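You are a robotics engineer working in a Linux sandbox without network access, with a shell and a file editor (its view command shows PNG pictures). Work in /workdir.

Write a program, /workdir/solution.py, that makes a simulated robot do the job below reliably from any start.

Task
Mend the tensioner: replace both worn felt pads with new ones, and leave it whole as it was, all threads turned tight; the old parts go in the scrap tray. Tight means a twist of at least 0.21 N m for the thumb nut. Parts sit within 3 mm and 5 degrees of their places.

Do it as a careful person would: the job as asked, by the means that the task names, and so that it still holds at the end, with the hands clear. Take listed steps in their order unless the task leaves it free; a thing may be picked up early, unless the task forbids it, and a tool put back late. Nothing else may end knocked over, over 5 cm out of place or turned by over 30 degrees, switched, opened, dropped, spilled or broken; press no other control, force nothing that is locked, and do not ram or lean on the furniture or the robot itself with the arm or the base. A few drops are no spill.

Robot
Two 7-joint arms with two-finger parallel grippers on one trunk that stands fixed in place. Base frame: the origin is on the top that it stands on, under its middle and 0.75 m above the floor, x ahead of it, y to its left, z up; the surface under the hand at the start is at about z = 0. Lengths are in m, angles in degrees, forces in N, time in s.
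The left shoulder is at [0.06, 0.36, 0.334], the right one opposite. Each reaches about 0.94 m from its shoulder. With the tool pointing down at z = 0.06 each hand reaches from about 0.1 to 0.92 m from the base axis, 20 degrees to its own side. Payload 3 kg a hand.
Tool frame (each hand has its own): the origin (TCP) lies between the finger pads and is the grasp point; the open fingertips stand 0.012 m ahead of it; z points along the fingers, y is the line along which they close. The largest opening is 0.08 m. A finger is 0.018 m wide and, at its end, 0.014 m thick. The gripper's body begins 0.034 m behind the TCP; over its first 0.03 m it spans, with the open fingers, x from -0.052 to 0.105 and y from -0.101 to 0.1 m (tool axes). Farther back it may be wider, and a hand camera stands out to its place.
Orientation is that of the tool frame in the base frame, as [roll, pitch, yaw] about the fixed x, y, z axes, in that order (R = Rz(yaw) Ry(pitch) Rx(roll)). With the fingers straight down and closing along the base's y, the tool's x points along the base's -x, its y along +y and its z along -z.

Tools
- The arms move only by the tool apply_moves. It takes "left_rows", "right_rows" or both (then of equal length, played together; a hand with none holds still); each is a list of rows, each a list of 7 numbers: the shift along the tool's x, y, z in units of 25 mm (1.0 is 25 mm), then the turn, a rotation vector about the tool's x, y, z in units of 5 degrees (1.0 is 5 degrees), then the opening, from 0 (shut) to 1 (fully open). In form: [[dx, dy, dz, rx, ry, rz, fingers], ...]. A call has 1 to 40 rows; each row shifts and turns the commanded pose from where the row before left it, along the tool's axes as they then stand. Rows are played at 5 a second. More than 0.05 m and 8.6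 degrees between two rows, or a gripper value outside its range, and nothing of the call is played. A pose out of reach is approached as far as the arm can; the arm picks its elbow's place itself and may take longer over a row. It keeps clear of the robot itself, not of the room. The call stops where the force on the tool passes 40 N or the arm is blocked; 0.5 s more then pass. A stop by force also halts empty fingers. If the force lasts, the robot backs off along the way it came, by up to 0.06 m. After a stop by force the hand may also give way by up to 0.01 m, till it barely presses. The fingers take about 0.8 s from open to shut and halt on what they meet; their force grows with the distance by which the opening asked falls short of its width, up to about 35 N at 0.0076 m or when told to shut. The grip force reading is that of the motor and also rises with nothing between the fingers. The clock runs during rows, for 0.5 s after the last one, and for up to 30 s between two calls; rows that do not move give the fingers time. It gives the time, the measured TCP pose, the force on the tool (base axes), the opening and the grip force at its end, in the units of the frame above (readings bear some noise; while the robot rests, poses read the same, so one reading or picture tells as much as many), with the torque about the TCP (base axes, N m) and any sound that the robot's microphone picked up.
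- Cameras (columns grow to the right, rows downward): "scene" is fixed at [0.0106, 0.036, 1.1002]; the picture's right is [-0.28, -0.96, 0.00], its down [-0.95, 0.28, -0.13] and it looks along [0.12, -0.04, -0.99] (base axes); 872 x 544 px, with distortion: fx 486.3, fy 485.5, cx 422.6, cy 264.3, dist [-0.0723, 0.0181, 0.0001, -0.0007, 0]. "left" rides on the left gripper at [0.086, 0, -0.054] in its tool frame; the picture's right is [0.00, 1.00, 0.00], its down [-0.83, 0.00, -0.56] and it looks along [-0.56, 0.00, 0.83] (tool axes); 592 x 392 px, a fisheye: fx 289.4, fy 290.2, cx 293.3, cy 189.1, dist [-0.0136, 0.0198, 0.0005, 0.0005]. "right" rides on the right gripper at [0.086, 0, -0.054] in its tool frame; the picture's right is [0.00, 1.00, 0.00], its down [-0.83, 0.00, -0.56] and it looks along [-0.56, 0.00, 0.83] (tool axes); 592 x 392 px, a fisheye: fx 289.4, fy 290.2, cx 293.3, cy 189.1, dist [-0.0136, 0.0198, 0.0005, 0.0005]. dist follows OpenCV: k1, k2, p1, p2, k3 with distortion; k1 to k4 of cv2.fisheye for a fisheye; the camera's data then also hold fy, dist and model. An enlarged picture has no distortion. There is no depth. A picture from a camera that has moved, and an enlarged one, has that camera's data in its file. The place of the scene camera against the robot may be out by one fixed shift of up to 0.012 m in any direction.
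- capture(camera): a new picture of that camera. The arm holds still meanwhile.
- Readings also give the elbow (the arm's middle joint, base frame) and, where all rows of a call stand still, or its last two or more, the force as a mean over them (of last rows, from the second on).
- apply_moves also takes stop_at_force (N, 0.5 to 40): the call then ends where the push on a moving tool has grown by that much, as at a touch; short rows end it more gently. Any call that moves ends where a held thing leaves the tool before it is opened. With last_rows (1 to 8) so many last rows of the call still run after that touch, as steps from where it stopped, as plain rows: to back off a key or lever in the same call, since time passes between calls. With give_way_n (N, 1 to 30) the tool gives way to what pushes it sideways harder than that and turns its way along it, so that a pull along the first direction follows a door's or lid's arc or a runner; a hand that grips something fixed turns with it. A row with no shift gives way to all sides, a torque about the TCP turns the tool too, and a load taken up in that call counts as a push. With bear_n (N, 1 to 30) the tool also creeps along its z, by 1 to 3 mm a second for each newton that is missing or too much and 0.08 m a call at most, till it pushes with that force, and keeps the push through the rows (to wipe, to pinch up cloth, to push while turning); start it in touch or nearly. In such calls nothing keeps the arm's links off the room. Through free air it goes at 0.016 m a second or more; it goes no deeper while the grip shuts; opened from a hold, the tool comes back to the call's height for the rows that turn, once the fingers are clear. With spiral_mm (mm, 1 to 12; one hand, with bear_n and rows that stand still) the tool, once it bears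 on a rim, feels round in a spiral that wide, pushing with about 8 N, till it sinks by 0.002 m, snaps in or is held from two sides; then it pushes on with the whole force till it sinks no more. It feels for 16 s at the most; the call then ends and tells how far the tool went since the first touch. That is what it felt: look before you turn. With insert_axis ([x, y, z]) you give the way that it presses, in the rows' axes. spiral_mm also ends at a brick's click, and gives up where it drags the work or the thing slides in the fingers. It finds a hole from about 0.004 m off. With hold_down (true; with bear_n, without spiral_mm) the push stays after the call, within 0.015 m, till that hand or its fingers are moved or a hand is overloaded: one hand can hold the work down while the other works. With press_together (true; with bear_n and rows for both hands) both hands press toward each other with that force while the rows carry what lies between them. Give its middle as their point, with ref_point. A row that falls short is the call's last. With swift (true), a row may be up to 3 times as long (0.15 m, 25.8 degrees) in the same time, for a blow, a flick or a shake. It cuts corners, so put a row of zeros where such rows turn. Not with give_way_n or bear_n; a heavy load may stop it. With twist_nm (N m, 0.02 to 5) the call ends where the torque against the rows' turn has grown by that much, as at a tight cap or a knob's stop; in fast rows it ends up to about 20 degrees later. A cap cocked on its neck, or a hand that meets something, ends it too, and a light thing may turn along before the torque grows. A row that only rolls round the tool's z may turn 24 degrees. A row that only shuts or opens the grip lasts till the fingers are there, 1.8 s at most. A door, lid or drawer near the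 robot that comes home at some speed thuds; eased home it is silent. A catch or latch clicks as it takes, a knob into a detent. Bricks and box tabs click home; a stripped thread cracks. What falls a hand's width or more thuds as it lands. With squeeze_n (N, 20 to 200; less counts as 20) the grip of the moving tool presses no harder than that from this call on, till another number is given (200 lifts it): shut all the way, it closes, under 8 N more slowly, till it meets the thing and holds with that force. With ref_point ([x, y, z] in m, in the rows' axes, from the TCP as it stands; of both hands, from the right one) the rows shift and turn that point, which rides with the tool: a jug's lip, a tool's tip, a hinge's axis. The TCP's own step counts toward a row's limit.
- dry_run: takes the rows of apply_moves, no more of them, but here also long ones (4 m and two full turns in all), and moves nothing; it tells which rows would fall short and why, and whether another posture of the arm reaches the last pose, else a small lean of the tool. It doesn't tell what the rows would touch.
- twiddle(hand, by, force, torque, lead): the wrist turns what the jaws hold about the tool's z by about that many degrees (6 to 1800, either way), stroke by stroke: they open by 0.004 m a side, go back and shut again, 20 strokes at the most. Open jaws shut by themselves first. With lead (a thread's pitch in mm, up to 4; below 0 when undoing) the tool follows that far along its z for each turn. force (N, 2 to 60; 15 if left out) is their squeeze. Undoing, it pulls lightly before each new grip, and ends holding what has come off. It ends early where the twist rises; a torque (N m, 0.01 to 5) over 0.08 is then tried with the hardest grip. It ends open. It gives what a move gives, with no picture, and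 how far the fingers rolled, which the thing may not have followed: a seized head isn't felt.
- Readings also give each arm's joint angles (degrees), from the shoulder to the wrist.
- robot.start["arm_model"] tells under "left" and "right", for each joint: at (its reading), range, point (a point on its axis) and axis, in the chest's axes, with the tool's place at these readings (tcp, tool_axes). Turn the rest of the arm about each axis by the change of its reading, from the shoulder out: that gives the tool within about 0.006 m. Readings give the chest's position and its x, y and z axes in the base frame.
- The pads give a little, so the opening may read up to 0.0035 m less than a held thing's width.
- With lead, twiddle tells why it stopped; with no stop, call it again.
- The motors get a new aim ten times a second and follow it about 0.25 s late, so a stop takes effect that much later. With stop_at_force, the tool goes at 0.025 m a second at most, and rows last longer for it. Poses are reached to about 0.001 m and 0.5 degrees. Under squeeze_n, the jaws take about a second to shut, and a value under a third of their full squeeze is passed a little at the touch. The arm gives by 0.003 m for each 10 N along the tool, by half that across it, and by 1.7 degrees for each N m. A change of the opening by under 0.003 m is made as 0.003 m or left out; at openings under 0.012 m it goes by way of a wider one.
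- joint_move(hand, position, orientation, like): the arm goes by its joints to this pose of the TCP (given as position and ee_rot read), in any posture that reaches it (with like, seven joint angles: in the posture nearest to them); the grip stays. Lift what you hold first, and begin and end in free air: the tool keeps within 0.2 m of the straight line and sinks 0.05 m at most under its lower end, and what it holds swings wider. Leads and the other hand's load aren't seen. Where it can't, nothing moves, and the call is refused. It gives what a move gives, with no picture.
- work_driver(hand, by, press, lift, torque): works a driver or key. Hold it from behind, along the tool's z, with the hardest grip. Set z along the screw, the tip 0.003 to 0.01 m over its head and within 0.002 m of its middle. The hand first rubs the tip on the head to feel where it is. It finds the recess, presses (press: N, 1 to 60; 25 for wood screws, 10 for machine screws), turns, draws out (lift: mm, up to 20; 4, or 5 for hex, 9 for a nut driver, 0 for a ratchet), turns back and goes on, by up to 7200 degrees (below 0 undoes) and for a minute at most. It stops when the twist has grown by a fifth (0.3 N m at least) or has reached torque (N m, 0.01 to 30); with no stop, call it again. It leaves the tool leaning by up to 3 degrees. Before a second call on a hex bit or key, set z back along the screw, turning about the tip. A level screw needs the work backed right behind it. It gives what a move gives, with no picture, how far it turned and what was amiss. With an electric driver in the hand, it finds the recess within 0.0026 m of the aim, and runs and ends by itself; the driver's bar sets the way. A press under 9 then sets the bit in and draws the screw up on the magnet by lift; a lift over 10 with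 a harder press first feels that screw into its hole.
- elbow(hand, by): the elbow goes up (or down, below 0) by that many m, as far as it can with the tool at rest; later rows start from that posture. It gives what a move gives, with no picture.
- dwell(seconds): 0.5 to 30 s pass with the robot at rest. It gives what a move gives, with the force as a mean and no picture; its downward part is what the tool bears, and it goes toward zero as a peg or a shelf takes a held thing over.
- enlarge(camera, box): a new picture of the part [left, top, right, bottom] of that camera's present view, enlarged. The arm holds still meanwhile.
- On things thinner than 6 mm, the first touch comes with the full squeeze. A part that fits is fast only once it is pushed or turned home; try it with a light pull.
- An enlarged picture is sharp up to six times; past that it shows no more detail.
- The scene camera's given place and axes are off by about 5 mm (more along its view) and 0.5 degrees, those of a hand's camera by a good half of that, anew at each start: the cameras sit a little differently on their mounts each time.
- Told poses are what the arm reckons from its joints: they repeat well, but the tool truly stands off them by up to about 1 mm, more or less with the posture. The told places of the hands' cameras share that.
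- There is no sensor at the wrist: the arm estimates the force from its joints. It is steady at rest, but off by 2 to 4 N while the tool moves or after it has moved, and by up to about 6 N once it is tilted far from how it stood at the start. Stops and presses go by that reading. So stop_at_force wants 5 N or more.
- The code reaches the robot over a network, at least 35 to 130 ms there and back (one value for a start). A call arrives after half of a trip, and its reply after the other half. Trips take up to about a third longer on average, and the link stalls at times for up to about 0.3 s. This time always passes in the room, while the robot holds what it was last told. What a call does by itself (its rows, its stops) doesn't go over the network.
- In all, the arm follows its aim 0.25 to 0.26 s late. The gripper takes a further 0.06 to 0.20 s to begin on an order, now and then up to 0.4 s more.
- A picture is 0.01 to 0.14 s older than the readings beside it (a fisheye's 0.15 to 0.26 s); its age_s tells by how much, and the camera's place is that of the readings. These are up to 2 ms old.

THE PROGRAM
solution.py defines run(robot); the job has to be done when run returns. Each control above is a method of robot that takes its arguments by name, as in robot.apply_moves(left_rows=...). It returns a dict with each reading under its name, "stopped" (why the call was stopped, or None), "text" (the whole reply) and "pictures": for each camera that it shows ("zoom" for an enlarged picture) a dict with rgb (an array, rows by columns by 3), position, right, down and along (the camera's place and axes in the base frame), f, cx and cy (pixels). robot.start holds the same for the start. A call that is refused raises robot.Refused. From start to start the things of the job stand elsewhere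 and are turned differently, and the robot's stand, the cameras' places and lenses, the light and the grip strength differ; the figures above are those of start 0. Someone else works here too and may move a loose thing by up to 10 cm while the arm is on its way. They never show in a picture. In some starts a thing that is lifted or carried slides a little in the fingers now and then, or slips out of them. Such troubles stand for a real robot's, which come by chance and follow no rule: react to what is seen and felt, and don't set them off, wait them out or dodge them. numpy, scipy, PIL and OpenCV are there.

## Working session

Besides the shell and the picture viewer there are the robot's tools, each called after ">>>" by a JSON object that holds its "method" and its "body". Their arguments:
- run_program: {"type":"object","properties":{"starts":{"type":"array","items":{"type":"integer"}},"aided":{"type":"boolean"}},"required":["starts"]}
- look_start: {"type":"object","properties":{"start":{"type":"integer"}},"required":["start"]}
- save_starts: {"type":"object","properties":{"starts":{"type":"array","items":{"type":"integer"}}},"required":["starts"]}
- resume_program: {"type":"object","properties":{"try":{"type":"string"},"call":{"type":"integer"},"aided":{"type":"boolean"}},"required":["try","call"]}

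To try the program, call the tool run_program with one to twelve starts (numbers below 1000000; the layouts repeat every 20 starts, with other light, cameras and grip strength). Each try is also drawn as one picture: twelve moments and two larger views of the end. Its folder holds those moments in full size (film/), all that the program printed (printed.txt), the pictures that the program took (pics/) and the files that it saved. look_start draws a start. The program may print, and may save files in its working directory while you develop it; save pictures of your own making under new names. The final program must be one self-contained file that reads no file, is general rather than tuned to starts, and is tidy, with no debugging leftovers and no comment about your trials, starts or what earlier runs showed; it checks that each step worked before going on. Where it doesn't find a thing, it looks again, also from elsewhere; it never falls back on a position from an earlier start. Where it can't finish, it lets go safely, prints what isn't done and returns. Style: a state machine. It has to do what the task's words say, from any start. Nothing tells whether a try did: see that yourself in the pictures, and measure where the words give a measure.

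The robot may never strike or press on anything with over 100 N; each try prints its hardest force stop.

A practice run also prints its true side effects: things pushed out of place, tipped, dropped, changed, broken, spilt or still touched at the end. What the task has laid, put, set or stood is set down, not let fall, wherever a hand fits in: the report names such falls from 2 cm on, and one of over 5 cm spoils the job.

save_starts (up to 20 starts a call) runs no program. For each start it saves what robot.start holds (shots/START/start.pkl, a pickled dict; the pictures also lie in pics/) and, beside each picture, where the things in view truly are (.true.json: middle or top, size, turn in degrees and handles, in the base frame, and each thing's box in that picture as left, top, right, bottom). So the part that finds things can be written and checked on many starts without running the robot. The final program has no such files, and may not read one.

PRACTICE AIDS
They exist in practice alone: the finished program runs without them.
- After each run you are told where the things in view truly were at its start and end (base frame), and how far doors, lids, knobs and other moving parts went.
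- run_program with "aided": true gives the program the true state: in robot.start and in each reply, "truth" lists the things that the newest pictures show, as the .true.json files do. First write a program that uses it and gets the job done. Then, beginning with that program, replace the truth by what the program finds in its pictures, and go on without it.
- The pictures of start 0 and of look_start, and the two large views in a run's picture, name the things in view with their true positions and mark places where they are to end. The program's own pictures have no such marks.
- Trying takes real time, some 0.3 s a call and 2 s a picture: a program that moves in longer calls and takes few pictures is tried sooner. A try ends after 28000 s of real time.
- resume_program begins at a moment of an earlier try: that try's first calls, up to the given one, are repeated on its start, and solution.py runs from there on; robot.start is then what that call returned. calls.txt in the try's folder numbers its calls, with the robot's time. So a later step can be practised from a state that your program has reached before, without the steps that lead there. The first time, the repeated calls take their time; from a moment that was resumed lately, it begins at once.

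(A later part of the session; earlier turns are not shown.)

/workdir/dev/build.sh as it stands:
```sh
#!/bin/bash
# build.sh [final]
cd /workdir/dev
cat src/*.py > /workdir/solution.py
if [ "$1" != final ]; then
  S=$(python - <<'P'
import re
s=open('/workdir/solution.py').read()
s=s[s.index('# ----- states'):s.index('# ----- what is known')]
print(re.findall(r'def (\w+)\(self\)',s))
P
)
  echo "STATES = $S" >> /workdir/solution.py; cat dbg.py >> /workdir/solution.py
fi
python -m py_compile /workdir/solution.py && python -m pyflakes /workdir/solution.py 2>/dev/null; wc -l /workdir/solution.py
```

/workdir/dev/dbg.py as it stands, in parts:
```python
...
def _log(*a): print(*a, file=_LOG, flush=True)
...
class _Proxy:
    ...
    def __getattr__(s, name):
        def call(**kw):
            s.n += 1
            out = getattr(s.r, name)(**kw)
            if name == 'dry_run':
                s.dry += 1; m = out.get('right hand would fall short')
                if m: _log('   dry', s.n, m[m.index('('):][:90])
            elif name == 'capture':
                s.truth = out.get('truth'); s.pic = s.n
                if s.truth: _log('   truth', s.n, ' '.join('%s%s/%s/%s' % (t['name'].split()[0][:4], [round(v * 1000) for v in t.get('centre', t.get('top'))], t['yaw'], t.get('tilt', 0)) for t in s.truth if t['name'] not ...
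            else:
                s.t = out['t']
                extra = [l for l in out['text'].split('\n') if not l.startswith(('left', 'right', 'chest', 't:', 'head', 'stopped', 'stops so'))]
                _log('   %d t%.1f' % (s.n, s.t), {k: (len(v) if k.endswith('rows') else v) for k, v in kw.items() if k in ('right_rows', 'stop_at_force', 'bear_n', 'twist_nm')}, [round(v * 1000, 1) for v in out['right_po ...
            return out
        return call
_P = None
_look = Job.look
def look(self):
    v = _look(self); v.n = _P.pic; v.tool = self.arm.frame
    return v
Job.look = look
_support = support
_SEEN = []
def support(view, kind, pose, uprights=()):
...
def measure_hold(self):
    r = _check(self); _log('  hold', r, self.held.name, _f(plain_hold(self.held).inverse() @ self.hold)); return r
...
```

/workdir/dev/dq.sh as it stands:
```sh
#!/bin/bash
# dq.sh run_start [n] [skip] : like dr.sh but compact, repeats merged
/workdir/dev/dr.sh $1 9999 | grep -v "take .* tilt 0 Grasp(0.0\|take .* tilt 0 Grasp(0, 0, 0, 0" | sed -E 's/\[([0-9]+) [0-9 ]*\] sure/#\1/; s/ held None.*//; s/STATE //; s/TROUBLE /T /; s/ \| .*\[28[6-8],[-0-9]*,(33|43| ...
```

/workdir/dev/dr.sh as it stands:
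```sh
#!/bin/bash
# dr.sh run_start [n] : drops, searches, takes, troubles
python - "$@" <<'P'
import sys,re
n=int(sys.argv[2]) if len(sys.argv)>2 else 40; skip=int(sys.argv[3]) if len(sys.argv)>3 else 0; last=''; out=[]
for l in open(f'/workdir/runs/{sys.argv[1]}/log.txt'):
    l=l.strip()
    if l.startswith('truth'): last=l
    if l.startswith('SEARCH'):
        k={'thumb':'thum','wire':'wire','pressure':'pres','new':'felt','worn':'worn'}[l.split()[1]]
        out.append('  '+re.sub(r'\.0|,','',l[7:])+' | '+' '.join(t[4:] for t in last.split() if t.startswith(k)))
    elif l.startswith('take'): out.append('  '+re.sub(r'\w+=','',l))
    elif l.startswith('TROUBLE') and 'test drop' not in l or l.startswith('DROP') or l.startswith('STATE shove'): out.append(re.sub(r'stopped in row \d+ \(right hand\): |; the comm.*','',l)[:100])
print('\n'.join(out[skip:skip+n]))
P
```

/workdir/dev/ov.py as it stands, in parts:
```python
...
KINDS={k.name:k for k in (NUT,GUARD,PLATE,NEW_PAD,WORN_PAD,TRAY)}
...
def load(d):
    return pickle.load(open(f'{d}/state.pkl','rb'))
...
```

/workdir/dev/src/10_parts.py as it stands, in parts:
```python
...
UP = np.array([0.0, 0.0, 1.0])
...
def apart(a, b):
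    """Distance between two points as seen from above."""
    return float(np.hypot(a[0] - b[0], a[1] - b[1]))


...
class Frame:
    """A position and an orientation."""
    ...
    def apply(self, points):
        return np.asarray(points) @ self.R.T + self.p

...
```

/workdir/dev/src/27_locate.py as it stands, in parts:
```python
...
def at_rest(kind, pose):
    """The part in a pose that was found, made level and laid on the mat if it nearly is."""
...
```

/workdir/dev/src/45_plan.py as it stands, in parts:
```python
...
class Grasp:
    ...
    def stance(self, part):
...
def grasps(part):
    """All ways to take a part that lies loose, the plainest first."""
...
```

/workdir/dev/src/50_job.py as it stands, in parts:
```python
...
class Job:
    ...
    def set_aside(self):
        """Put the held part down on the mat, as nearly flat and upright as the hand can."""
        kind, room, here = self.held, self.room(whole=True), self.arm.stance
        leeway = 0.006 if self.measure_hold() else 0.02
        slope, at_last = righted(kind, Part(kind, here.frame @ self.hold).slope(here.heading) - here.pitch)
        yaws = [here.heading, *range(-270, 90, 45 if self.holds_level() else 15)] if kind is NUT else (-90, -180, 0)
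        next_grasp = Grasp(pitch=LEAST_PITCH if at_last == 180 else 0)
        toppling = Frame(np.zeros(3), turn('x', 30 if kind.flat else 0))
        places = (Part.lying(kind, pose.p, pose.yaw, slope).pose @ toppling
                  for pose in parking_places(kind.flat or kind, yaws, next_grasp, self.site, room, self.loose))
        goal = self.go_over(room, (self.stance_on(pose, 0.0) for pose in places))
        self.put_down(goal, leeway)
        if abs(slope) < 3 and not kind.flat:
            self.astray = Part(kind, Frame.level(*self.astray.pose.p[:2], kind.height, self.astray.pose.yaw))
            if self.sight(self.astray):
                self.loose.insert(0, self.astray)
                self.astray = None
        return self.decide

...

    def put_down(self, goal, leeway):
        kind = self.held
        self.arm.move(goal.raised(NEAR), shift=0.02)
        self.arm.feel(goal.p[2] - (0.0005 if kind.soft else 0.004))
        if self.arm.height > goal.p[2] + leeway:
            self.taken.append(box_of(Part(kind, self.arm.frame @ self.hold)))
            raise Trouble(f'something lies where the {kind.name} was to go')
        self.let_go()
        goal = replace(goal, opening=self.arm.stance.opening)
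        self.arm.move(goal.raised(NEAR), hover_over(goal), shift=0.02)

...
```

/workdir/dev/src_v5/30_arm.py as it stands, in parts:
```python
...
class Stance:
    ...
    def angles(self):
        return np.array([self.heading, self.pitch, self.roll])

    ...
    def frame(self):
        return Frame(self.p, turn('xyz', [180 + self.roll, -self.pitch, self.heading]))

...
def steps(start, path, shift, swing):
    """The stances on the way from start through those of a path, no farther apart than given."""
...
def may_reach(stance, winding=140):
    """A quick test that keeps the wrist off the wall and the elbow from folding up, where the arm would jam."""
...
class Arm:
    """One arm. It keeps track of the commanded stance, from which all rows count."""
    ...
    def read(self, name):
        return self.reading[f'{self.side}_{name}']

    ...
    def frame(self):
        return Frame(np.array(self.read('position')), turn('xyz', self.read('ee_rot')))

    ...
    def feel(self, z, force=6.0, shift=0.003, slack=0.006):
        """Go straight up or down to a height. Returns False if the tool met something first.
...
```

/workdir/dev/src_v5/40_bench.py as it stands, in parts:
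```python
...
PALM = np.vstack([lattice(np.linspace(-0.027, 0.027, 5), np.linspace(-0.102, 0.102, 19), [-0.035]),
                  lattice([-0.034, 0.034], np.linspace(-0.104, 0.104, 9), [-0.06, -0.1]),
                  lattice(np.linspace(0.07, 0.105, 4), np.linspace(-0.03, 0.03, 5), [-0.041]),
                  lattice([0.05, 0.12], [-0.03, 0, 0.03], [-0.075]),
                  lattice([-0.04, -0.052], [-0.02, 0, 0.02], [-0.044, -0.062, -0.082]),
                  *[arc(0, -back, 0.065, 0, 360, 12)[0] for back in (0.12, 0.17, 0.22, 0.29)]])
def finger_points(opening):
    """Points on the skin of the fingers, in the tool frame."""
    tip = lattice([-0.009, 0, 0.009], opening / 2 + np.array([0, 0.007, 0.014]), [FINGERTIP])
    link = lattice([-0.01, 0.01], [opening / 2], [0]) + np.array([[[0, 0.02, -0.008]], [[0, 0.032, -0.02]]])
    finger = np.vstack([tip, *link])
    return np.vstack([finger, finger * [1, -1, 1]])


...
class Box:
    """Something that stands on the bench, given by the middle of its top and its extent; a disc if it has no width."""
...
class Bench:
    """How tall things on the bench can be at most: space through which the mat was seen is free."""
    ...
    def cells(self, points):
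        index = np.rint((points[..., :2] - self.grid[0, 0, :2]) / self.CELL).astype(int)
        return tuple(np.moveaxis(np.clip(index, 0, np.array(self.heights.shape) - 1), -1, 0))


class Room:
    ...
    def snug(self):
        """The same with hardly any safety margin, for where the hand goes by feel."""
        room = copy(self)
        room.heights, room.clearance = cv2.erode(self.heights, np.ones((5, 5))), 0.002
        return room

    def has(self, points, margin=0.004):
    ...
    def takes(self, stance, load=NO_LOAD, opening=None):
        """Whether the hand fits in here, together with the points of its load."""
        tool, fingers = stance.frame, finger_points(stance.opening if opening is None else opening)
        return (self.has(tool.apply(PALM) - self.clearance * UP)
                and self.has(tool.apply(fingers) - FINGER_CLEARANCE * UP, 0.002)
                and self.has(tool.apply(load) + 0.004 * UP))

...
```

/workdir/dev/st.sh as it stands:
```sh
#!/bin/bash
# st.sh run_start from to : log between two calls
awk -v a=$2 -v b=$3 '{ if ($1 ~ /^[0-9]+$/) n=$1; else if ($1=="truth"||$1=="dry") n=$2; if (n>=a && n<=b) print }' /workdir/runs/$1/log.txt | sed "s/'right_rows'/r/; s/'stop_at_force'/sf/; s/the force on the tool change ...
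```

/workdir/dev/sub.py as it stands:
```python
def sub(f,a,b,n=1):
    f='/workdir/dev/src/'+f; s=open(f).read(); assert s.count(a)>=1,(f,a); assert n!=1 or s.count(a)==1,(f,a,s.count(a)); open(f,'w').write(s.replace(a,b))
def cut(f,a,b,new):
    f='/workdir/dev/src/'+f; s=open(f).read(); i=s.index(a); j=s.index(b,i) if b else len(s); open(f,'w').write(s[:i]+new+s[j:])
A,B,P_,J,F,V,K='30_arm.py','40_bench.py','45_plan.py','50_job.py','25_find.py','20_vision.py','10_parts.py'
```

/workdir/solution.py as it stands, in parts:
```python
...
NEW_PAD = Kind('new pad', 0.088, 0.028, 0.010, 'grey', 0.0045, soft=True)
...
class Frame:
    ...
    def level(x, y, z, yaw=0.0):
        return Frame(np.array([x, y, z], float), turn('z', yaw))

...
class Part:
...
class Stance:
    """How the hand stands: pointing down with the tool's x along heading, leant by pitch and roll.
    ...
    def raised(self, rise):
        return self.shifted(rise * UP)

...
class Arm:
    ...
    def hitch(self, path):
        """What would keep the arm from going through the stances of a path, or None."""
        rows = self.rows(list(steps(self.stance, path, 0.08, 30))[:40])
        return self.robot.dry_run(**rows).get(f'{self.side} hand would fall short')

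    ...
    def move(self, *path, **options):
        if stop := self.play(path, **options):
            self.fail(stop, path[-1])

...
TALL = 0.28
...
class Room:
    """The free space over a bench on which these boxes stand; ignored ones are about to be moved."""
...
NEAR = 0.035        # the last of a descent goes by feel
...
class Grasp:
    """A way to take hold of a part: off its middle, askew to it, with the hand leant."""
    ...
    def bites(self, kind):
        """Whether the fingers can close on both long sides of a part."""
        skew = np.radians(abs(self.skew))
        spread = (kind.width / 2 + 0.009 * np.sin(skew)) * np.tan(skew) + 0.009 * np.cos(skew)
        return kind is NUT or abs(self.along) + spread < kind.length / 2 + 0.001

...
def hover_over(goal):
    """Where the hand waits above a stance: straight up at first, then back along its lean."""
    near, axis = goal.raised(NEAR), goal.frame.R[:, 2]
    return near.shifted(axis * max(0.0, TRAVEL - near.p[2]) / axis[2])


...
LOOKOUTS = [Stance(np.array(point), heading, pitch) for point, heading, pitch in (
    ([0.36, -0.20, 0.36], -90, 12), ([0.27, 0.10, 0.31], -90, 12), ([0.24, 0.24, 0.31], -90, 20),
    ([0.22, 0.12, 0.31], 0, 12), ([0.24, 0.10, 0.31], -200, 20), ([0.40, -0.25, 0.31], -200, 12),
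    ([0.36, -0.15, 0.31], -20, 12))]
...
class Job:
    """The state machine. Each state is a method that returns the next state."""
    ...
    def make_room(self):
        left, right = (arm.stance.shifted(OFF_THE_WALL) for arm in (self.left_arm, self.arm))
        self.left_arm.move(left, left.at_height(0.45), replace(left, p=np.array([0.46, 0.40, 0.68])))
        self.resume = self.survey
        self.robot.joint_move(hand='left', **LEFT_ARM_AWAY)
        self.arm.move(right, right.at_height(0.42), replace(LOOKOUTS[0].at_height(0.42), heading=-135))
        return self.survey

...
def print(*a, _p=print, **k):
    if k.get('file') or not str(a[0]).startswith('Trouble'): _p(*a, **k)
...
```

```bash
cd /workdir/dev; ./st.sh 046_start620 454 596 "see\|truth" 200 | sed -E 's/^ +dry [0-9]+ /dry /' | cut -c1-125 | sed -E 's/[0-9]+(\.[0-9]+)?/N/g' | sort | uniq -c | sort -rn | head -8; ./st.sh 046_start620 588 598 "see\|truth\|dry" 200 | cut -c1-170;  ./st.sh 046_start620 840 853 "see\|truth\|dry" 200 | cut -c1-170; ./st.sh 046_start620 876 900 "see\|truth\|dry" 200 | cut -c1-150 | head -14; python ov.py /tmp/a.png 3 480 runs/046_start620 433:raw 441:raw 454:raw
```

```text
     66 dry (row N: the arm would meet the robot's body; short by N m and N degrees; no clear p
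     51 dry (row N: the arm would meet the other arm; short by N m and N degrees; no clear postu
     11 dry (row N: the arm would meet the robot's body; short by N m and N degrees; no clear po
      7 dry (row N: the arm would meet the other arm; short by N m and N degrees; no clear post
      1 dry (row N: the arm would meet the other arm; short by N m and N degrees; another postu
      1   SEARCH new pad [N,N,N,N,N] sure N [N,N,N] tilt N bearing -N
      1    N tN {r: N} [N,N,N] [-N,N,-N] F [-N,-N,N] Mz N op N N J [N,N,N,N,-N,N,N]
      1    N tN {r: N,sf: N} [N,N,N] [-N,N,-N] F [N,-N,N] Mz N op N N J [N,N,N,N,-N,
   592 t653.1 {r: 37} [36.4,218.0,58.3] [-179.6,20.0,-117.7] F [-1.2,-1.7,0.4] Mz 0.07 op 0.0 26.9 J [41,46,50,122,-89,38,94]  
   593 t656.5 {r: 15,sf: 6.0} [35.9,218.1,23.6] [-179.7,20.0,-117.6] F [-0.4,-1.8,2.9] Mz 0.17 op 0.0 26.3 J [44,50,47,120,-94,37,97] : TOUCH
   594 t657.7 {r: 3,sf: 6.0} [36.1,217.8,23.4] [-179.7,20.0,-117.6] F [0.5,-0.9,3.7] Mz 0.11 op 0.0 25.9 J [44,50,47,120,-94,37,97]  TOUCH
   595 t659.6 {r: 18,sf: 20} [21.7,203.9,23.8] [-179.6,20.0,-117.6] F [-0.1,-0.3,1.4] Mz -0.05 op 0.0 0.0 J [44,48,47,122,-95,38,100]  the force on the tool passed its li
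   596 t661.2 {r: 5,sf: 15} [22.4,204.4,48.6] [-179.6,20.0,-117.7] F [1.3,-2.0,-0.5] Mz -0.02 op 0.0 0.2 J [42,45,49,124,-91,38,97]  
   597 t662.8 {r: 5} [22.2,203.8,120.8] [-179.6,20.0,-117.6] F [1.0,-1.7,0.8] Mz -0.02 op 0.0 0.1 J [36,36,58,128,-79,38,89]  
   846 t720.1 {r: 36} [159.3,251.6,51.8] [179.9,20.1,-73.3] F [0.4,-2.4,0.4] Mz -0.07 op 0.08 0.1 J [14,72,65,114,-91,42,21]  
   847 t723.1 {r: 12,sf: 6.0} [160.6,251.7,17.6] [180.0,20.2,-73.3] F [0.0,-0.7,2.6] Mz 0.06 op 0.08 0.0 J [16,75,62,112,-94,39,22]  
   848 t724.7 {r: 20,sf: 20} [145.0,247.5,17.3] [180.0,20.2,-73.3] F [-1.2,-0.8,0.8] Mz -0.17 op 0.08 0.2 J [17,74,61,113,-95,39,24]  
   849 t725.9 {r: 17,sf: 20} [141.2,244.5,16.1] [180.0,20.2,-73.3] F [-0.7,-1.7,1.4] Mz -0.05 op 0.08 0.1 J [16,75,62,114,-96,40,25]  
   850 t726.9 {r: 16,sf: 20} [141.1,244.5,16.1] [180.0,20.2,-73.3] F [-0.7,-1.7,1.3] Mz -0.04 op 0.08 0.0 J [16,75,62,114,-96,40,25]  
   851 t727.9 {r: 16,sf: 20} [141.2,244.5,16.1] [180.0,20.2,-73.3] F [-0.6,-1.7,1.3] Mz -0.04 op 0.08 0.0 J [16,75,62,114,-96,40,25]  
   852 t729.4 {r: 5,sf: 15} [141.0,244.3,40.9] [180.0,20.2,-73.3] F [-0.1,-1.4,-0.5] Mz -0.11 op 0.08 0.1 J [15,72,64,116,-93,40,24]  
   853 t731.4 {r: 6} [140.8,244.5,74.1] [-179.8,20.0,-73.0] F [0.4,-2.0,0.3] Mz -0.08 op 0.08 0.0 J [6,92,79,118,-104,63,20]  
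   877 t752.5 {r: 20} [125.0,184.1,309.6] [-179.9,0.3,75.5] F [0.6,-1.7,-1.5] Mz 0.01 op 0.08 0.0 J [7,65,102,115,-62,90,-132]  
   878 t753.2 {r: 1} [125.0,184.1,309.7] [-179.8,0.2,75.5] F [0.7,-1.7,-1.5] Mz 0.01 op 0.08 0.1 J [6,65,102,115,-62,90,-132]  
  SEARCH new pad [858,862,866,870,879] sure 0.76 [47.0,217.0,5.0] tilt 3 bearing 17
   883 t769.5 {r: 40} [61.9,187.8,119.4] [-179.9,10.0,-118.5] F [-0.1,-1.3,0.5] Mz 0.14 op 0.0739 0.1 J [16,65,79,127,-86,64,80]  
   884 t770.3 {r: 1} [29.2,202.2,119.6] [-179.9,10.0,-118.4] F [1.1,-0.8,-0.3] Mz 0.04 op 0.0739 0.1 J [21,65,78,124,-85,65,82]  
   885 t771.0 {r: 1} [29.4,202.2,119.9] [-180.0,10.1,-118.4] F [1.1,-1.0,-0.2] Mz 0.02 op 0.0739 0.0 J [21,65,78,124,-85,65,82]  
   887 t772.2 {r: 2} [34.7,213.2,50.6] [-180.0,10.0,-118.4] F [-1.2,-0.3,0.4] Mz 0.18 op 0.0739 0.1 J [26,70,70,120,-92,62,83]  
   888 t773.0 {r: 1} [35.1,212.8,50.5] [-180.0,10.1,-118.4] F [-0.8,-1.6,0.7] Mz 0.19 op 0.0739 0.1 J [26,70,70,120,-92,61,83]  
   890 t773.9 {r: 1} [35.0,212.8,50.5] [-180.0,10.1,-118.4] F [-0.7,-1.6,0.8] Mz 0.19 op 0.0739 0.1 J [26,70,70,120,-92,61,83]  
  take new pad tilt 0 Grasp(along=0.012,skew=45,pitch=-10,flip=180,depth=0,play=0.016)
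   891 t774.7 {r: 1} [35.1,212.8,50.5] [-180.0,10.1,-118.4] F [-0.7,-1.6,0.7] Mz 0.19 op 0.0739 0.0 J [26,70,70,120,-92,61,83]  
   892 t777.7 {r: 12,sf: 8} [35.3,212.6,14.9] [-180.0,10.1,-118.4] F [0.3,-2.2,0.7] Mz 0.32 op 0.0739 0.1 J [28,72,66,118,-96,59,84]  
   893 t778.9 {r: 1} [34.6,210.3,14.8] [-179.8,9.9,-118.8] F [0.8,-4.8,-0.5] Mz -0.1 op 0.0214 27.7 J [28,72,66,118,-96,59,85]  the force on the tool 
   894 t780.0 {r: 1} [34.3,211.5,14.6] [-179.8,9.9,-118.5] F [-0.5,-0.8,-1.2] Mz 0.12 op 0.0315 0.0 J [28,72,66,118,-95,59,85]  
```

View /tmp/a.png

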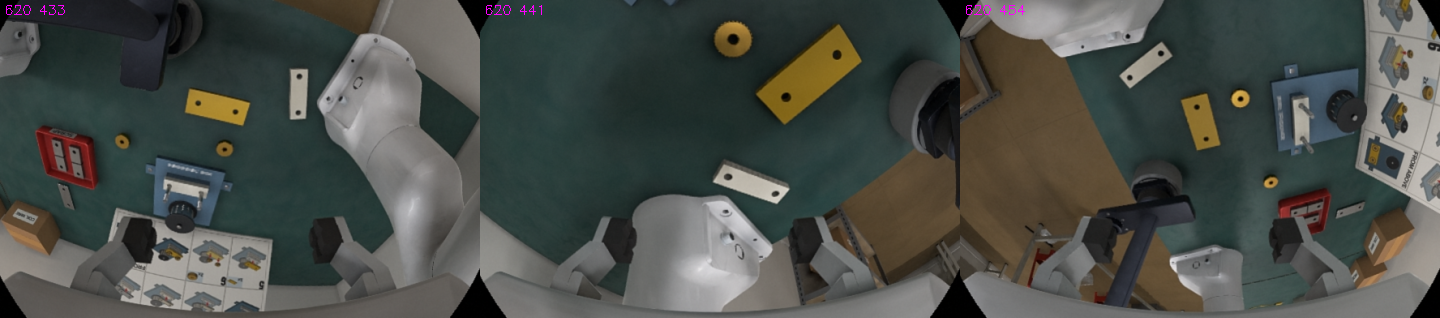

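```bash
cd /workdir/dev; ./build.sh; cat >> ../solution.py <<'E'

def run(robot):
    job = Job(robot); job.make_room(); arm = job.arm
    arm.move(LOOKOUTS[0], LOOKOUTS[1], Stance(np.array([0.16, 0.17, 0.31]), -90), Stance(np.array([0.14, 0.17, 0.12]), -90, opening=0.0))
    out = open('scan.txt', 'w')
    for name, x, y in (('N of B', 88, 266), ('N mid', 50, 252), ('N of A', 18, 241), ('behind A', 0, 205), ('mid', 59, 227), ('B', 85, 236), ('A', 36, 219)):
        print(name, x, y, file=out)
        for pitch in (-35, -25, -15, 0, 15, 30, 45):
            line = ''
            for heading in range(-180, 91, 15):
                goal = Stance(np.array([x / 1000, y / 1000, 0.017]), heading, pitch, 0.0, 0.0)
                up = replace(goal, p=np.array([0.14, 0.17, 0.12]))
                room = Room(job.bench, []); room.heights[room.heights >= TALL] = 0
                m = arm.hitch([up, hover_over(goal), goal.raised(NEAR), goal])
                line += '.' if m is None else 'p' if 'no clear posture' not in m else 'B' if "robot's body" in m else 'O' if 'other arm' in m else '#'
            print('%4d' % pitch, line, file=out, flush=True)
E
```

```text
2133 /workdir/solution.py
```

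>>> {"method": "run_program", "body": {"starts": [0], "aided": true}}

```text
start 0: the program crashed; ended at 0 s after 0 calls; force stops 0; side effects: none; picture: runs/050_start0/film.png
truly, at the start (base frame, m): felt pad middle [0.059, 0.227, 0.005], turned -160.0 degrees; felt pad middle [0.285, 0.264, 0.005], turned -146.0 degrees; pressure plate middle [0.287, 0.08, 0.052], turned -90.0 degrees; wire guard middle [0.287, 0.08, 0.06], turned -90.0 degrees; thumb nut middle [0.287, 0.112, 0.072], turned -90.0 degrees; thumb nut middle [0.287, 0.048, 0.072], turned -90.0 degrees; worn felt pad middle [0.287, 0.08, 0.033], turned -90.0 degrees; worn felt pad middle [0.287, 0.08, 0.043], turned -90.0 degrees; scrap tray top [0.307, -0.21, 0.004], turned -90.0 degrees; leaflet middle [0.542, 0.116, 0.133], turned -90.0 degrees; stock carton middle [0.647, -0.44, 0.05], turned -87.0 degrees
truly, at the end (base frame, m): felt pad middle [0.059, 0.227, 0.005], turned -160.0 degrees; felt pad middle [0.285, 0.264, 0.005], turned -146.0 degrees; pressure plate middle [0.287, 0.08, 0.052], turned -90.0 degrees; wire guard middle [0.287, 0.08, 0.06], turned -90.0 degrees; thumb nut middle [0.287, 0.112, 0.072], turned -90.0 degrees; thumb nut middle [0.287, 0.048, 0.072], turned -90.0 degrees; worn felt pad middle [0.287, 0.08, 0.033], turned -90.0 degrees; worn felt pad middle [0.287, 0.08, 0.043], turned -90.0 degrees; scrap tray top [0.307, -0.21, 0.004], turned -90.0 degrees; leaflet middle [0.542, 0.116, 0.133], turned -90.0 degrees; stock carton middle [0.647, -0.44, 0.05], turned -87.0 degrees
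Traceback (most recent call last):
  File "solution.py", line 2136, in run
    job = Job(robot); job.make_room(); arm = job.arm
                      ~~~~~~~~~~~~~^^
  File "solution.py", line 2115, in g
    _P.state = name; c0 = _time.process_time()
    ^^^^^^^^
AttributeError: 'NoneType' object has no attribute 'state' and no __dict__ for setting new attributes
```

```bash
cd /workdir/dev; sed -n '/^def run(robot):$/,$p' ../solution.py | awk '/^def run\(robot\):$/{n++; buf=""} {buf=buf $0 "\n"} END{printf "%s", buf}' > scan0.py; ./build.sh final; (echo; echo; cat scan0.py) >> ../solution.py; head -3 scan0.py
```

```text
2049 /workdir/solution.py
def run(robot):
    job = Job(robot); job.make_room(); arm = job.arm
    arm.move(LOOKOUTS[0], LOOKOUTS[1], Stance(np.array([0.16, 0.17, 0.31]), -90), Stance(np.array([0.14, 0.17, 0.12]), -90, opening=0.0))
```

>>> {"method": "run_program", "body": {"starts": [0], "aided": true}}

```text
start 0: the program ran to its end; ended at 60 s after 935 calls; force stops 0; side effects: none; picture: runs/051_start0/film.png
truly, at the start (base frame, m): felt pad middle [0.059, 0.227, 0.005], turned -160.0 degrees; felt pad middle [0.285, 0.264, 0.005], turned -146.0 degrees; pressure plate middle [0.287, 0.08, 0.052], turned -90.0 degrees; wire guard middle [0.287, 0.08, 0.06], turned -90.0 degrees; thumb nut middle [0.287, 0.112, 0.072], turned -90.0 degrees; thumb nut middle [0.287, 0.048, 0.072], turned -90.0 degrees; worn felt pad middle [0.287, 0.08, 0.033], turned -90.0 degrees; worn felt pad middle [0.287, 0.08, 0.043], turned -90.0 degrees; scrap tray top [0.307, -0.21, 0.004], turned -90.0 degrees; leaflet middle [0.542, 0.116, 0.133], turned -90.0 degrees; stock carton middle [0.647, -0.44, 0.05], turned -87.0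 degrees
truly, at the end (base frame, m): felt pad middle [0.059, 0.227, 0.005], turned -160.0 degrees; felt pad middle [0.285, 0.264, 0.005], turned -146.0 degrees; pressure plate middle [0.287, 0.08, 0.052], turned -90.0 degrees; wire guard middle [0.287, 0.08, 0.06], turned -90.0 degrees; thumb nut middle [0.287, 0.112, 0.072], turned -90.0 degrees; thumb nut middle [0.287, 0.048, 0.072], turned -90.0 degrees; worn felt pad middle [0.287, 0.08, 0.033], turned -90.0 degrees; worn felt pad middle [0.287, 0.08, 0.043], turned -90.0 degrees; leaflet middle [0.542, 0.116, 0.133], turned -90.0 degrees
```

```bash
cd /workdir/runs/051_start0; python - <<'E'
L=open('scan.txt').read().split('\n')[:-1]
blocks=[L[i:i+8] for i in range(0,len(L),8)]
print('headings -180..90 step 15;  idx6=-90, idx12=0')
for row in zip(*blocks): print(' | '.join((r if i==0 else r[5:] if row is not None and r[:4].strip().lstrip('-').isdigit() else r).ljust(24 if i==0 else 19) for i,r in enumerate(row)))
E
```

```text
headings -180..90 step 15;  idx6=-90, idx12=0
N of B 88 266            | N mid 50 252        | N of A 18 241       | behind A 0 205      | mid 59 227          | B 85 236            | A 36 219           
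 -35 BBBBBBBBBBBBBBBBBBO | BBBBBBBBBBBBBBBBBBO | BBBBBB..BBBBBBBBBBO | BBBpppp..BBBBBBBBBO | BBBBB....BBBBBBBBBO | BBBBB.....BBBBBBBBO | BBBBpB...BBBBBBBBBO
 -25 BBBBBBBBBBBBBBBBBOB | BBBBBBBBBBBBBBBBBOB | BBBBBBBBBBBBBBBBBOB | BBBpp....BBBBBBBBOB | BBBBB...BBBBBBBBBOB | BBBBBBBBBBBBBBBBBOB | BBBB.....BBBBBBBBOB
 -15 BBBBBBBBBBBBBBBBBBB | BBBBBBBBBBBBBBBBBBB | BBBBBBBBBBBBBBBBBBB | BBBppp...BBBBBBBBBB | BBBBBBBBBBBBBBBBBBB | BBBBBBBBBBBBBBBBBBB | BBBBB...BBBBBBBBBBB
   0 OOOOOOOOOOOOOOOOOOO | OOOOOOOOOOOOOOOOOOO | OOOOOOOOOOOOOOOOOOO | OBBB....BBOOOBBBOOO | OOOBBBBBBBOOOOOBOOO | OOOOBBBBBBOOOOOOBOO | OOBBBBBBBOOOOOOBOOO
  15 BBBBBOOOOOOBBBBBOOO | BBBBBOOOOOOBBBBOOOO | BBBBBOOOOOOBBBBOOOO | BBBBOOOOOOBBBBBBBBB | BBBBBOOOOOOBBBBBOOO | BBBBBOOOOOOBBBBBBOO | BBBBBOOOOOBBBBBBBOO
  30 BBBBBOOOOOOBBBBBBOO | BBBBBOOOOOOBBBBBOOO | BBBBBOOOOOOBBBBBBBB | BBBBBOOOOOOBBBBBpBB | BBBBBOOOOOOBBBBBBBB | BBBBBOOOOOOBBBBBBBB | BBBBBOOOOOOBBBBBBBB
  45 BBBBBOOOOOOOOBBBBBB | BBBBBOOOOOOOOBBBBBB | BBBBBOOOOOOOOBBBBBB | BBBBBOOOOOOOOBBppBB | BBBBBOOOOOOOOBBBBBB | BBBBBOOOOOOOOBBBBBB | BBBBBOOOOOOOOBBBpB.
```

```bash
cd /workdir/dev; cat > t_l0.py <<'E'
exec(open('/workdir/dev/ov.py').read().split("if __name__")[0])
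d='/workdir/runs/'+sys.argv[1]; S=load(d); s=[s for s in S['searches'] if s['ns'][0]==int(sys.argv[2])][0]
b=Bench(); room=Room(b,[]); room.boxes=[Box(Frame(p,R),l,w) for p,R,l,w in s['boxes']]; room.heights=np.float32(s['heights'])
part=at_rest(KINDS[s['kind']],Frame(s['p'],s['R'])); tight=room.snug()
def gap(st): return min(apart(p,(0.06,0.36)) for p in st.frame.apply([[0,y,-0.06] for y in (-.035,0,.035)]))
for g in grasps(part):
    st=g.stance(part)
    if gap(st)>0.143 and st.opening<=.08:
        t=st.frame
        print(g.along,g.skew,g.pitch,g.flip,'h%.0f gap%.0f'%(st.heading,gap(st)*1000),'reach',may_reach(st),'palm',tight.has(t.apply(PALM)-.002*UP),'fing',tight.has(t.apply(finger_points(st.opening))-.001*UP,.002), tight.takes(st.raised(NEAR)))
i,j=b.cells(np.array([[-.04,.06,0],[.16,.28,0]]))
for y in range(j[1],j[0],-2): print('%4d'%(b.grid[0,y,1]*1000),''.join('.' if h==0 else str(min(9,int(h*50+.1))) for h in tight.heights[i[0]:i[1],y]))
E
python t_l0.py 046_start620 433; grep "take new pad" ../runs/044_start600/log.txt | cut -c1-120
```

```text
0.012 30 -25 0 h-130 gap145 reach True palm True fing True True
0 45 -25 0 h-115 gap148 reach True palm True fing True True
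0.024 30 -19 0 h-130 gap148 reach True palm True fing True True
0.012 45 -19 0 h-115 gap149 reach True palm True fing True True
-0.024 30 19 180 h50 gap148 reach True palm False fing True False
-0.024 15 30 180 h35 gap147 reach True palm False fing True False
-0.012 45 19 180 h65 gap149 reach True palm False fing True False
-0.012 30 30 180 h50 gap149 reach True palm True fing True True
0.024 30 -25 0 h-130 gap153 reach True palm True fing True True
0 45 30 180 h65 gap152 reach True palm False fing True False
0.012 45 -25 0 h-115 gap155 reach True palm True fing True True
-0.024 30 30 180 h50 gap158 reach True palm True fing True True
0.012 45 30 180 h65 gap145 reach True palm False fing True False
-0.012 45 30 180 h65 gap160 reach True palm False fing True False
-0.012 15 40 180 h35 gap145 reach True palm False fing True False
0 30 40 180 h50 gap150 reach True palm True fing True True
-0.035 0 40 180 h20 gap150 reach True palm False fing True False
-0.024 15 40 180 h35 gap154 reach True palm False fing True False
-0.012 30 40 180 h50 gap158 reach True palm True fing True True
0 45 40 180 h65 gap161 reach True palm False fing True True
-0.024 30 40 180 h50 gap166 reach True palm True fing True True
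0.012 45 40 180 h65 gap154 reach True palm False fing True False
-0.012 45 40 180 h65 gap168 reach True palm False fing True False
 280 11111111111111111111....................
 270 ........................................
 260 ........................................
 250 ........................................
 240 ........................................
 230 ........................................
 220 ........................................
 210 ........................................
 200 ........................................
 190 ........................................
 180 ........................................
 170 ........................................
 160 ........................................
 150 ........................................
 140 ........................................
 130 ........................................
 120 ........................................
 110 ........................................
 100 ........................................
  90 ........................................
  80 ........................................
  70 ........................................
  take new pad tilt 0 Grasp(along=0, skew=-15, pitch=-10, flip=180, depth=0, play=0.016)
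  take new pad tilt 0 Grasp(along=0, skew=0, pitch=0, flip=0, depth=0, play=0.016)
  take new pad tilt 0 Grasp(along=0.012, skew=45, pitch=-19, flip=0, depth=0, play=0.016)
  take new pad tilt 0 Grasp(along=0.024, skew=15, pitch=-10, flip=180, depth=0, play=0.016)
  take new pad tilt 0 Grasp(along=0, skew=0, pitch=0, flip=0, depth=0, play=0.016)
```

```bash
cd /workdir/dev; ./build.sh final; cat >> ../solution.py <<'E'


def run(robot):
    job = Job(robot); job.make_room(); arm = job.arm
    arm.move(LOOKOUTS[0], LOOKOUTS[1], Stance(np.array([0.16, 0.17, 0.31]), -90), Stance(np.array([0.14, 0.17, 0.12]), -90, opening=0.0))
    out = open('scan.txt', 'w')
    part = Part(NEW_PAD, Frame.level(0.059, 0.227, 0.01, 20))
    print('along 0,6,12,18,24,30 for pitch -10 | -19 | -25 | -29', file=out)
    for skew in (15, 22, 30, 37, 45, 50, 55, 60):
        line = ''
        for pitch in (-10, -19, -25, -29):
            for along in (0, .006, .012, .018, .024, .030):
                g = Grasp(along, skew, pitch, 180); goal = g.stance(part); goal = replace(goal, opening=min(.08, goal.opening))
                up = replace(goal, p=np.array([0.14, 0.17, 0.12]))
                m = arm.hitch([up, hover_over(goal), goal.raised(NEAR), goal])
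                c = 'y' if m is None else 'p' if 'no clear posture' not in m else '-'
                line += c.upper() if g.bites(NEW_PAD) else c
                if skew == 45 and along == .012: print(m, file=out)
            line += ' | '
        print('%3d' % skew, line, file=out, flush=True)
E
```

```text
2049 /workdir/solution.py
```

>>> {"method": "run_program", "body": {"starts": [0], "aided": true}}

```text
start 0: the program ran to its end; ended at 22 s after 196 calls; force stops 0; side effects: none; picture: runs/052_start0/film.png
truly, at the start (base frame, m): felt pad middle [0.059, 0.227, 0.005], turned -160.0 degrees; felt pad middle [0.285, 0.264, 0.005], turned -146.0 degrees; pressure plate middle [0.287, 0.08, 0.052], turned -90.0 degrees; wire guard middle [0.287, 0.08, 0.06], turned -90.0 degrees; thumb nut middle [0.287, 0.112, 0.072], turned -90.0 degrees; thumb nut middle [0.287, 0.048, 0.072], turned -90.0 degrees; worn felt pad middle [0.287, 0.08, 0.033], turned -90.0 degrees; worn felt pad middle [0.287, 0.08, 0.043], turned -90.0 degrees; scrap tray top [0.307, -0.21, 0.004], turned -90.0 degrees; leaflet middle [0.542, 0.116, 0.133], turned -90.0 degrees; stock carton middle [0.647, -0.44, 0.05], turned -87.0 degrees
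truly, at the end (base frame, m): felt pad middle [0.059, 0.227, 0.005], turned -160.0 degrees; felt pad middle [0.285, 0.264, 0.005], turned -146.0 degrees; pressure plate middle [0.287, 0.08, 0.052], turned -90.0 degrees; wire guard middle [0.287, 0.08, 0.06], turned -90.0 degrees; thumb nut middle [0.287, 0.112, 0.072], turned -90.0 degrees; thumb nut middle [0.287, 0.048, 0.072], turned -90.0 degrees; worn felt pad middle [0.287, 0.08, 0.033], turned -90.0 degrees; worn felt pad middle [0.287, 0.08, 0.043], turned -90.0 degrees; leaflet middle [0.542, 0.116, 0.133], turned -90.0 degrees
```

```bash
cd /workdir/runs; cut -c1-250 052_start0/scan.txt; grep -n "STATE fetch" 046_start620/log.txt | cut -c1-60; ../dev/st.sh 046_start620 385 413 "see\|truth" 130 | tail -26 | cut -c1-110 | uniq -f2 -c
```

```text
along 0,6,12,18,24,30 for pitch -10 | -19 | -25 | -29
 15 ------ | ------ | ------ | ------ | 
 22 ------ | ------ | ------ | ------ | 
 30 ------ | ------ | ------ | ------ | 
 37 ------ | ------ | -----p | ------ | 
row 5, 6 (row 5: the arm would meet the robot's body; short by 0.05 m and 0.0 degrees; no clear posture reaches the last pose from here; it does with the tool turned by [14.0, 5.0, 2.0] degrees about the base axes)
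row 5, 6 (row 5: the arm would meet the robot's body; short by 0.004 m and 0.0 degrees; no clear posture reaches the last pose from here; it does with the tool turned by [6.0, 13.0, 5.0] degrees about the base axes)
None
None
 45 -----y | ---Yyy | -YYYyy | YYYYyy | 
 50 -----y | ---yyy | YYYyyy | YYYyyy | 
 55 -----y | --yyyy | YYyyyy | YYyyyy | 
 60 -----y | --yyyy | Yyyyyy | Yyyyyy | 
207:STATE fetch call 165 t308 held None ['worn', 'worn'] ['o
315:STATE fetch call 238 t425 held None [] ['off', 'off'] [-
376:STATE fetch call 290 t473 held None [] ['off', 'off'] [-
418:STATE fetch call 322 t518 held None [] ['off', 'off'] [-
463:STATE fetch call 357 t557 held None [] ['off', 'off'] [-
499:STATE fetch call 385 t593 held None ['new'] ['off', 'off
733:STATE fetch call 622 t680 held None ['new'] ['off', 'off
990:STATE fetch call 879 t753 held None ['new'] ['off', 'off
1027:STATE fetch call 908 t800 held None ['new'] ['off', 'of
1064:STATE fetch call 937 t835 held None ['new', 'new'] ['of
1105:STATE fetch call 968 t877 held None ['new', 'new'] ['of
1167:STATE fetch call 1028 t939 held None ['new', 'new'] ['o
1200:STATE fetch call 1053 t976 held None ['new', 'new', 'pr
1235:STATE fetch call 1080 t1006 held None ['new', 'new', 'p
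1326:STATE fetch call 1163 t1141 held None ['new', 'new', 'p
      1    dry 389 (row 11: the arm would meet the robot's body; short by 0.011 m and 0.0 degrees; no clear p
      1    dry 390 (row 4: the arm would meet the robot's body; short by 0.033 m and 0.0 degrees; no clear po
      1    dry 391 (row 11: the arm would meet the robot's body; short by 0.012 m and 0.0 degrees; no clear p
      1    dry 392 (row 5: the arm would meet the robot's body; short by 0.0 m and 6.0 degrees; no clear post
      1    dry 393 (row 7: the arm would meet the other arm; short by 0.03 m and 3.0 degrees; no clear postur
      1    dry 394 (row 4: the arm would meet the robot's body; short by 0.012 m and 0.0 degrees; no clear po
      1    dry 395 (row 7: the arm would meet the other arm; short by 0.022 m and 2.0 degrees; no clear postu
      1    dry 396 (row 4: the arm would meet the robot's body; short by 0.011 m and 0.0 degrees; no clear po
      1    dry 397 (row 11: the arm would meet the robot's body; short by 0.032 m and 0.0 degrees; no clear p
      1    dry 398 (row 4: the arm would meet the robot's body; short by 0.021 m and 0.0 degrees; no clear po
      1    dry 399 (row 11: the arm would meet the robot's body; short by 0.011 m and 0.0 degrees; no clear p
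      1    dry 400 (row 4: the arm would meet the robot's body; short by 0.049 m and 0.0 degrees; no clear po
      1    dry 401 (row 7: the arm would meet the robot's body; short by 0.047 m and 8.0 degrees; no clear po
      1    dry 402 (row 4: the arm would meet the robot's body; short by 0.033 m and 0.0 degrees; no clear po
      1    dry 403 (row 11: the arm would meet the robot's body; short by 0.012 m and 0.0 degrees; no clear p
      1    dry 404 (row 5: the arm would meet the robot's body; short by 0.0 m and 16.0 degrees; no clear pos
      1    dry 405 (row 7: the arm would meet the other arm; short by 0.008 m and 1.0 degrees; no clear postu
      1    dry 406 (row 4: the arm would meet the robot's body; short by 0.06 m and 0.0 degrees; no clear pos
      1    dry 407 (row 7: the arm would meet the robot's body; short by 0.011 m and 2.0 degrees; no clear po
      1    dry 408 (row 4: the arm would meet the robot's body; short by 0.016 m and 8.0 degrees; no clear po
      1    dry 409 (row 8: the arm would meet the other arm; short by 0.016 m and 8.0 degrees; no clear postu
      1    dry 410 (row 5: the arm would meet the robot's body; short by 0.0 m and 17.0 degrees; no clear pos
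      1    dry 411 (row 11: the arm would meet the robot's body; short by 0.025 m and 0.0 degrees; no clear p
      1    dry 412 (row 8: the arm would meet the robot's body; short by 0.046 m and 5.0 degrees; no clear po
      1    dry 413 (row 8: the arm would meet the other arm; short by 0.017 m and 8.0 degrees; no clear postu
      1 STATE shove call 413 t593 held None ['new'] ['off','off'] [-1,-1] loose [('pressure plate',[464.0,-255.0]),('w
```

```bash
cd /workdir/dev; python - <<'E'
s=open('dbg.py').read()
s=s.replace("""                if m: _log('   dry', s.n, m[m.index('('):][:90])
""","")
s=s.replace("_P = None\n","""_P = None
_hitch = Arm.hitch
def hitch(self, path):
    m = _hitch(self, path)
    if m: _log('   dry', _P.n, (path[-1].p * 1000).round().tolist(), path[-1].angles.round().tolist(), 'via', len(path), 'of', len(list(steps(self.stance, path, 0.08, 30))), m[m.index('('):][:110].replace('the arm would ', ''))
    return m
Arm.hitch = hitch
""")
open('dbg.py','w').write(s)
E
cd src; python - <<'E'
exec(open('../sub.py').read())
sub(J,"        leeway = 0.006 if self.measure_hold() else 0.02\n","        leeway = 0.006 if self.measure_hold() else None\n")
sub(J,"""    def put_down(self, goal, leeway):
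        kind = self.held
        self.arm.move(goal.raised(NEAR), shift=0.02)
        self.arm.feel(goal.p[2] - (0.0005 if kind.soft else 0.004))
        if self.arm.height > goal.p[2] + leeway:
""","""    def put_down(self, goal, leeway):
        \"\"\"Set the held part down; it may touch sooner by the leeway.

        Without one it is not known how the part hangs in the fingers, so it is felt for early and pressed flat.
        \"\"\"
        kind, (early, force) = self.held, (NEAR, 6) if leeway else (2 * NEAR, 14)
        self.arm.move(goal.raised(early), shift=0.02)
        self.arm.feel(goal.p[2] - (0.0005 if kind.soft else 0.004), force)
        if leeway and self.arm.height > goal.p[2] + leeway:
""")
E
cd ..; ./build.sh
```

```text
2142 /workdir/solution.py
```

>>> {"method": "run_program", "body": {"starts": [620], "aided": true}}

```text
start 620: the program ran to its end; ended at 1257 s after 1323 calls; force stops 0; side effects: none; picture: runs/053_start620/film.png
truly, at the start (base frame, m): felt pad middle [0.059, 0.227, 0.005], turned -160.0 degrees; felt pad middle [0.285, 0.264, 0.005], turned -146.0 degrees; pressure plate middle [0.287, 0.08, 0.052], turned -90.0 degrees; wire guard middle [0.287, 0.08, 0.06], turned -90.0 degrees; thumb nut middle [0.287, 0.112, 0.072], turned -90.0 degrees; thumb nut middle [0.287, 0.048, 0.072], turned -90.0 degrees; worn felt pad middle [0.287, 0.08, 0.033], turned -90.0 degrees; worn felt pad middle [0.287, 0.08, 0.043], turned -90.0 degrees; scrap tray top [0.307, -0.21, 0.004], turned -90.0 degrees; leaflet middle [0.542, 0.116, 0.133], turned -90.0 degrees
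truly, at the end (base frame, m): felt pad middle [0.287, 0.08, 0.033], turned -90.0 degrees; pressure plate middle [0.288, 0.08, 0.052], turned -90.0 degrees; wire guard middle [0.287, 0.08, 0.06], turned -90.0 degrees; thumb nut middle [0.287, 0.048, 0.072], turned -109.0 degrees; thumb nut middle [0.287, 0.112, 0.072], turned -102.0 degrees; worn felt pad middle [0.312, -0.235, 0.009], turned -180.0 degrees; worn felt pad middle [0.319, -0.185, 0.009], turned 0.0 degrees; scrap tray top [0.307, -0.21, 0.004], turned -90.0 degrees; scrap tray middle [0.307, -0.21, 0.014], turned -90.0 degrees
A thumb nut is tight, at 0.41 N m.
A thumb nut is tight, at 0.41 N m.
The tensioner is mended.
```

```bash
cd /workdir/dev; ./dq.sh 053_start620 30 | cut -c1-120; grep "dry.*\[-1[01][0-9].0, -25" ../runs/053_start620/log.txt | head -8 | cut -c1-200
```

```text
shove call 271 t413
  new pad #291 0.72 [59 227 5] tilt 1 bearing 20
  new pad #398 0.77 [60 227 5] tilt 177 bearing -160
shove call 446 t495
T shove 575 the arm fell short
  new pad #589 0.74 [57 224 5] tilt 179 bearing -161
shove call 631 t567
  new pad #854 0.76 [58 220 6] tilt 178 bearing -159
  take new pad tilt 0 Grasp(-0.012, 45, -25, 0, 0, 0.016)
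  new pad #930 0.79 [275 254 5] tilt 180 bearing -3
T fit_part 993 the held thing left the tool
  pressure plate #1002 0.75 [157 115 4] tilt 179 bearing -87 | [157,115,4]/-87.0/0
   dry 242 [59.0, 228.0, 17.0] [-115.0, -25.0, 0.0] via 5 of 9 (row 4: meet the robot's body; short by 0.022 m and 0.0 degrees; no clear posture reaches the la
   dry 243 [59.0, 228.0, 17.0] [-115.0, -25.0, 0.0] via 5 of 12 (row 11: meet the robot's body; short by 0.006 m and 0.0 degrees; no clear posture reaches the l
   dry 256 [59.0, 228.0, 17.0] [-115.0, -25.0, 0.0] via 5 of 9 (row 4: meet the robot's body; short by 0.022 m and 0.0 degrees; no clear posture reaches the la
   dry 257 [59.0, 228.0, 17.0] [-115.0, -25.0, 0.0] via 5 of 12 (row 11: meet the robot's body; short by 0.006 m and 0.0 degrees; no clear posture reaches the l
   dry 268 [70.0, 232.0, 17.0] [-115.0, -25.0, 0.0] via 5 of 9 (row 5: meet the robot's body; short by 0.0 m and 18.0 degrees; no clear posture reaches the las
   dry 269 [70.0, 232.0, 17.0] [-115.0, -25.0, 0.0] via 5 of 12 (row 11: meet the robot's body; short by 0.02 m and 0.0 degrees; no clear posture reaches the la
   dry 433 [60.0, 227.0, 17.0] [-115.0, -25.0, 0.0] via 5 of 18 (row 17: meet the robot's body; short by 0.005 m and 0.0 degrees; no clear posture reaches the l
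   dry 434 [60.0, 227.0, 17.0] [-115.0, -25.0, 0.0] via 5 of 14 (row 3: meet the other arm; short by 0.007 m and 15.0 degrees; no clear posture reaches the last
```

```bash
cd /workdir/dev; cat >> t_l0.py <<'E'
st=Grasp(.012,45,-25,0).stance(part); print(st.p, st.heading); h=hover_over(st); print(h.p, may_reach(h), room.takes(h), tight.takes(h))
P=h.frame.apply(PALM)-.006*UP; bad=P[:,2]<room.heights[b.cells(P)]; print(P[bad].round(3))
i,j=b.cells(np.array([[-.06,-.06,0],[.12,.12,0]]))
for y in range(j[1],j[0],-2): print('%4d'%(b.grid[0,y,1]*1000),''.join('.' if h==0 else str(min(9,int(h*50+.1))) for h in room.heights[i[0]:i[1],y]))
E
python t_l0.py 053_start620 291 | tail -26; grep "dry.*\[4[0-9].0, 22" ../runs/053_start620/log.txt | head -5 | cut -c1-200
```

```text
 [ 0.042  0.318  0.23 ]
 [ 0.055  0.346  0.216]
 [ 0.082  0.363  0.203]
 [ 0.114  0.364  0.196]
 [ 0.051  0.337  0.275]
 [ 0.064  0.365  0.261]
 [ 0.091  0.382  0.249]
 [ 0.124  0.383  0.242]]
 120 ....................................
 110 ....................................
 100 ....................................
  90 ....................................
  80 ....................................
  70 ....................................
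  60 ....................................
  50 .......999999999999.................
  40 .......9999999999999................
  30 .......999999999999999..............
  20 .......9999999999999997.............
  10 .......9999999999999997.............
   0 .......9999999999977777.............
  -9 .......9999999999977777.............
 -19 .......999999999997777..............
 -29 .......99999999777777...............
 -39 .......99999995555..................
 -49 .......999992222....................
   dry 244 [47.0, 224.0, 17.0] [-115.0, -19.0, 0.0] via 5 of 9 (row 4: meet the robot's body; short by 0.023 m and 0.0 degrees; no clear posture reaches the la
   dry 245 [47.0, 224.0, 17.0] [-115.0, -19.0, 0.0] via 5 of 12 (row 11: meet the robot's body; short by 0.009 m and 0.0 degrees; no clear posture reaches the l
   dry 248 [47.0, 224.0, 16.0] [-115.0, -10.0, 0.0] via 5 of 9 (row 4: meet the robot's body; short by 0.01 m and 0.0 degrees; no clear posture reaches the las
   dry 249 [47.0, 224.0, 16.0] [-115.0, -10.0, 0.0] via 5 of 12 (row 7: meet the other arm; short by 0.017 m and 2.0 degrees; no clear posture reaches the last 
   dry 254 [47.0, 224.0, 17.0] [-130.0, -25.0, 0.0] via 5 of 10 (row 4: meet the robot's body; short by 0.048 m and 0.0 degrees; no clear posture reaches the la
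```

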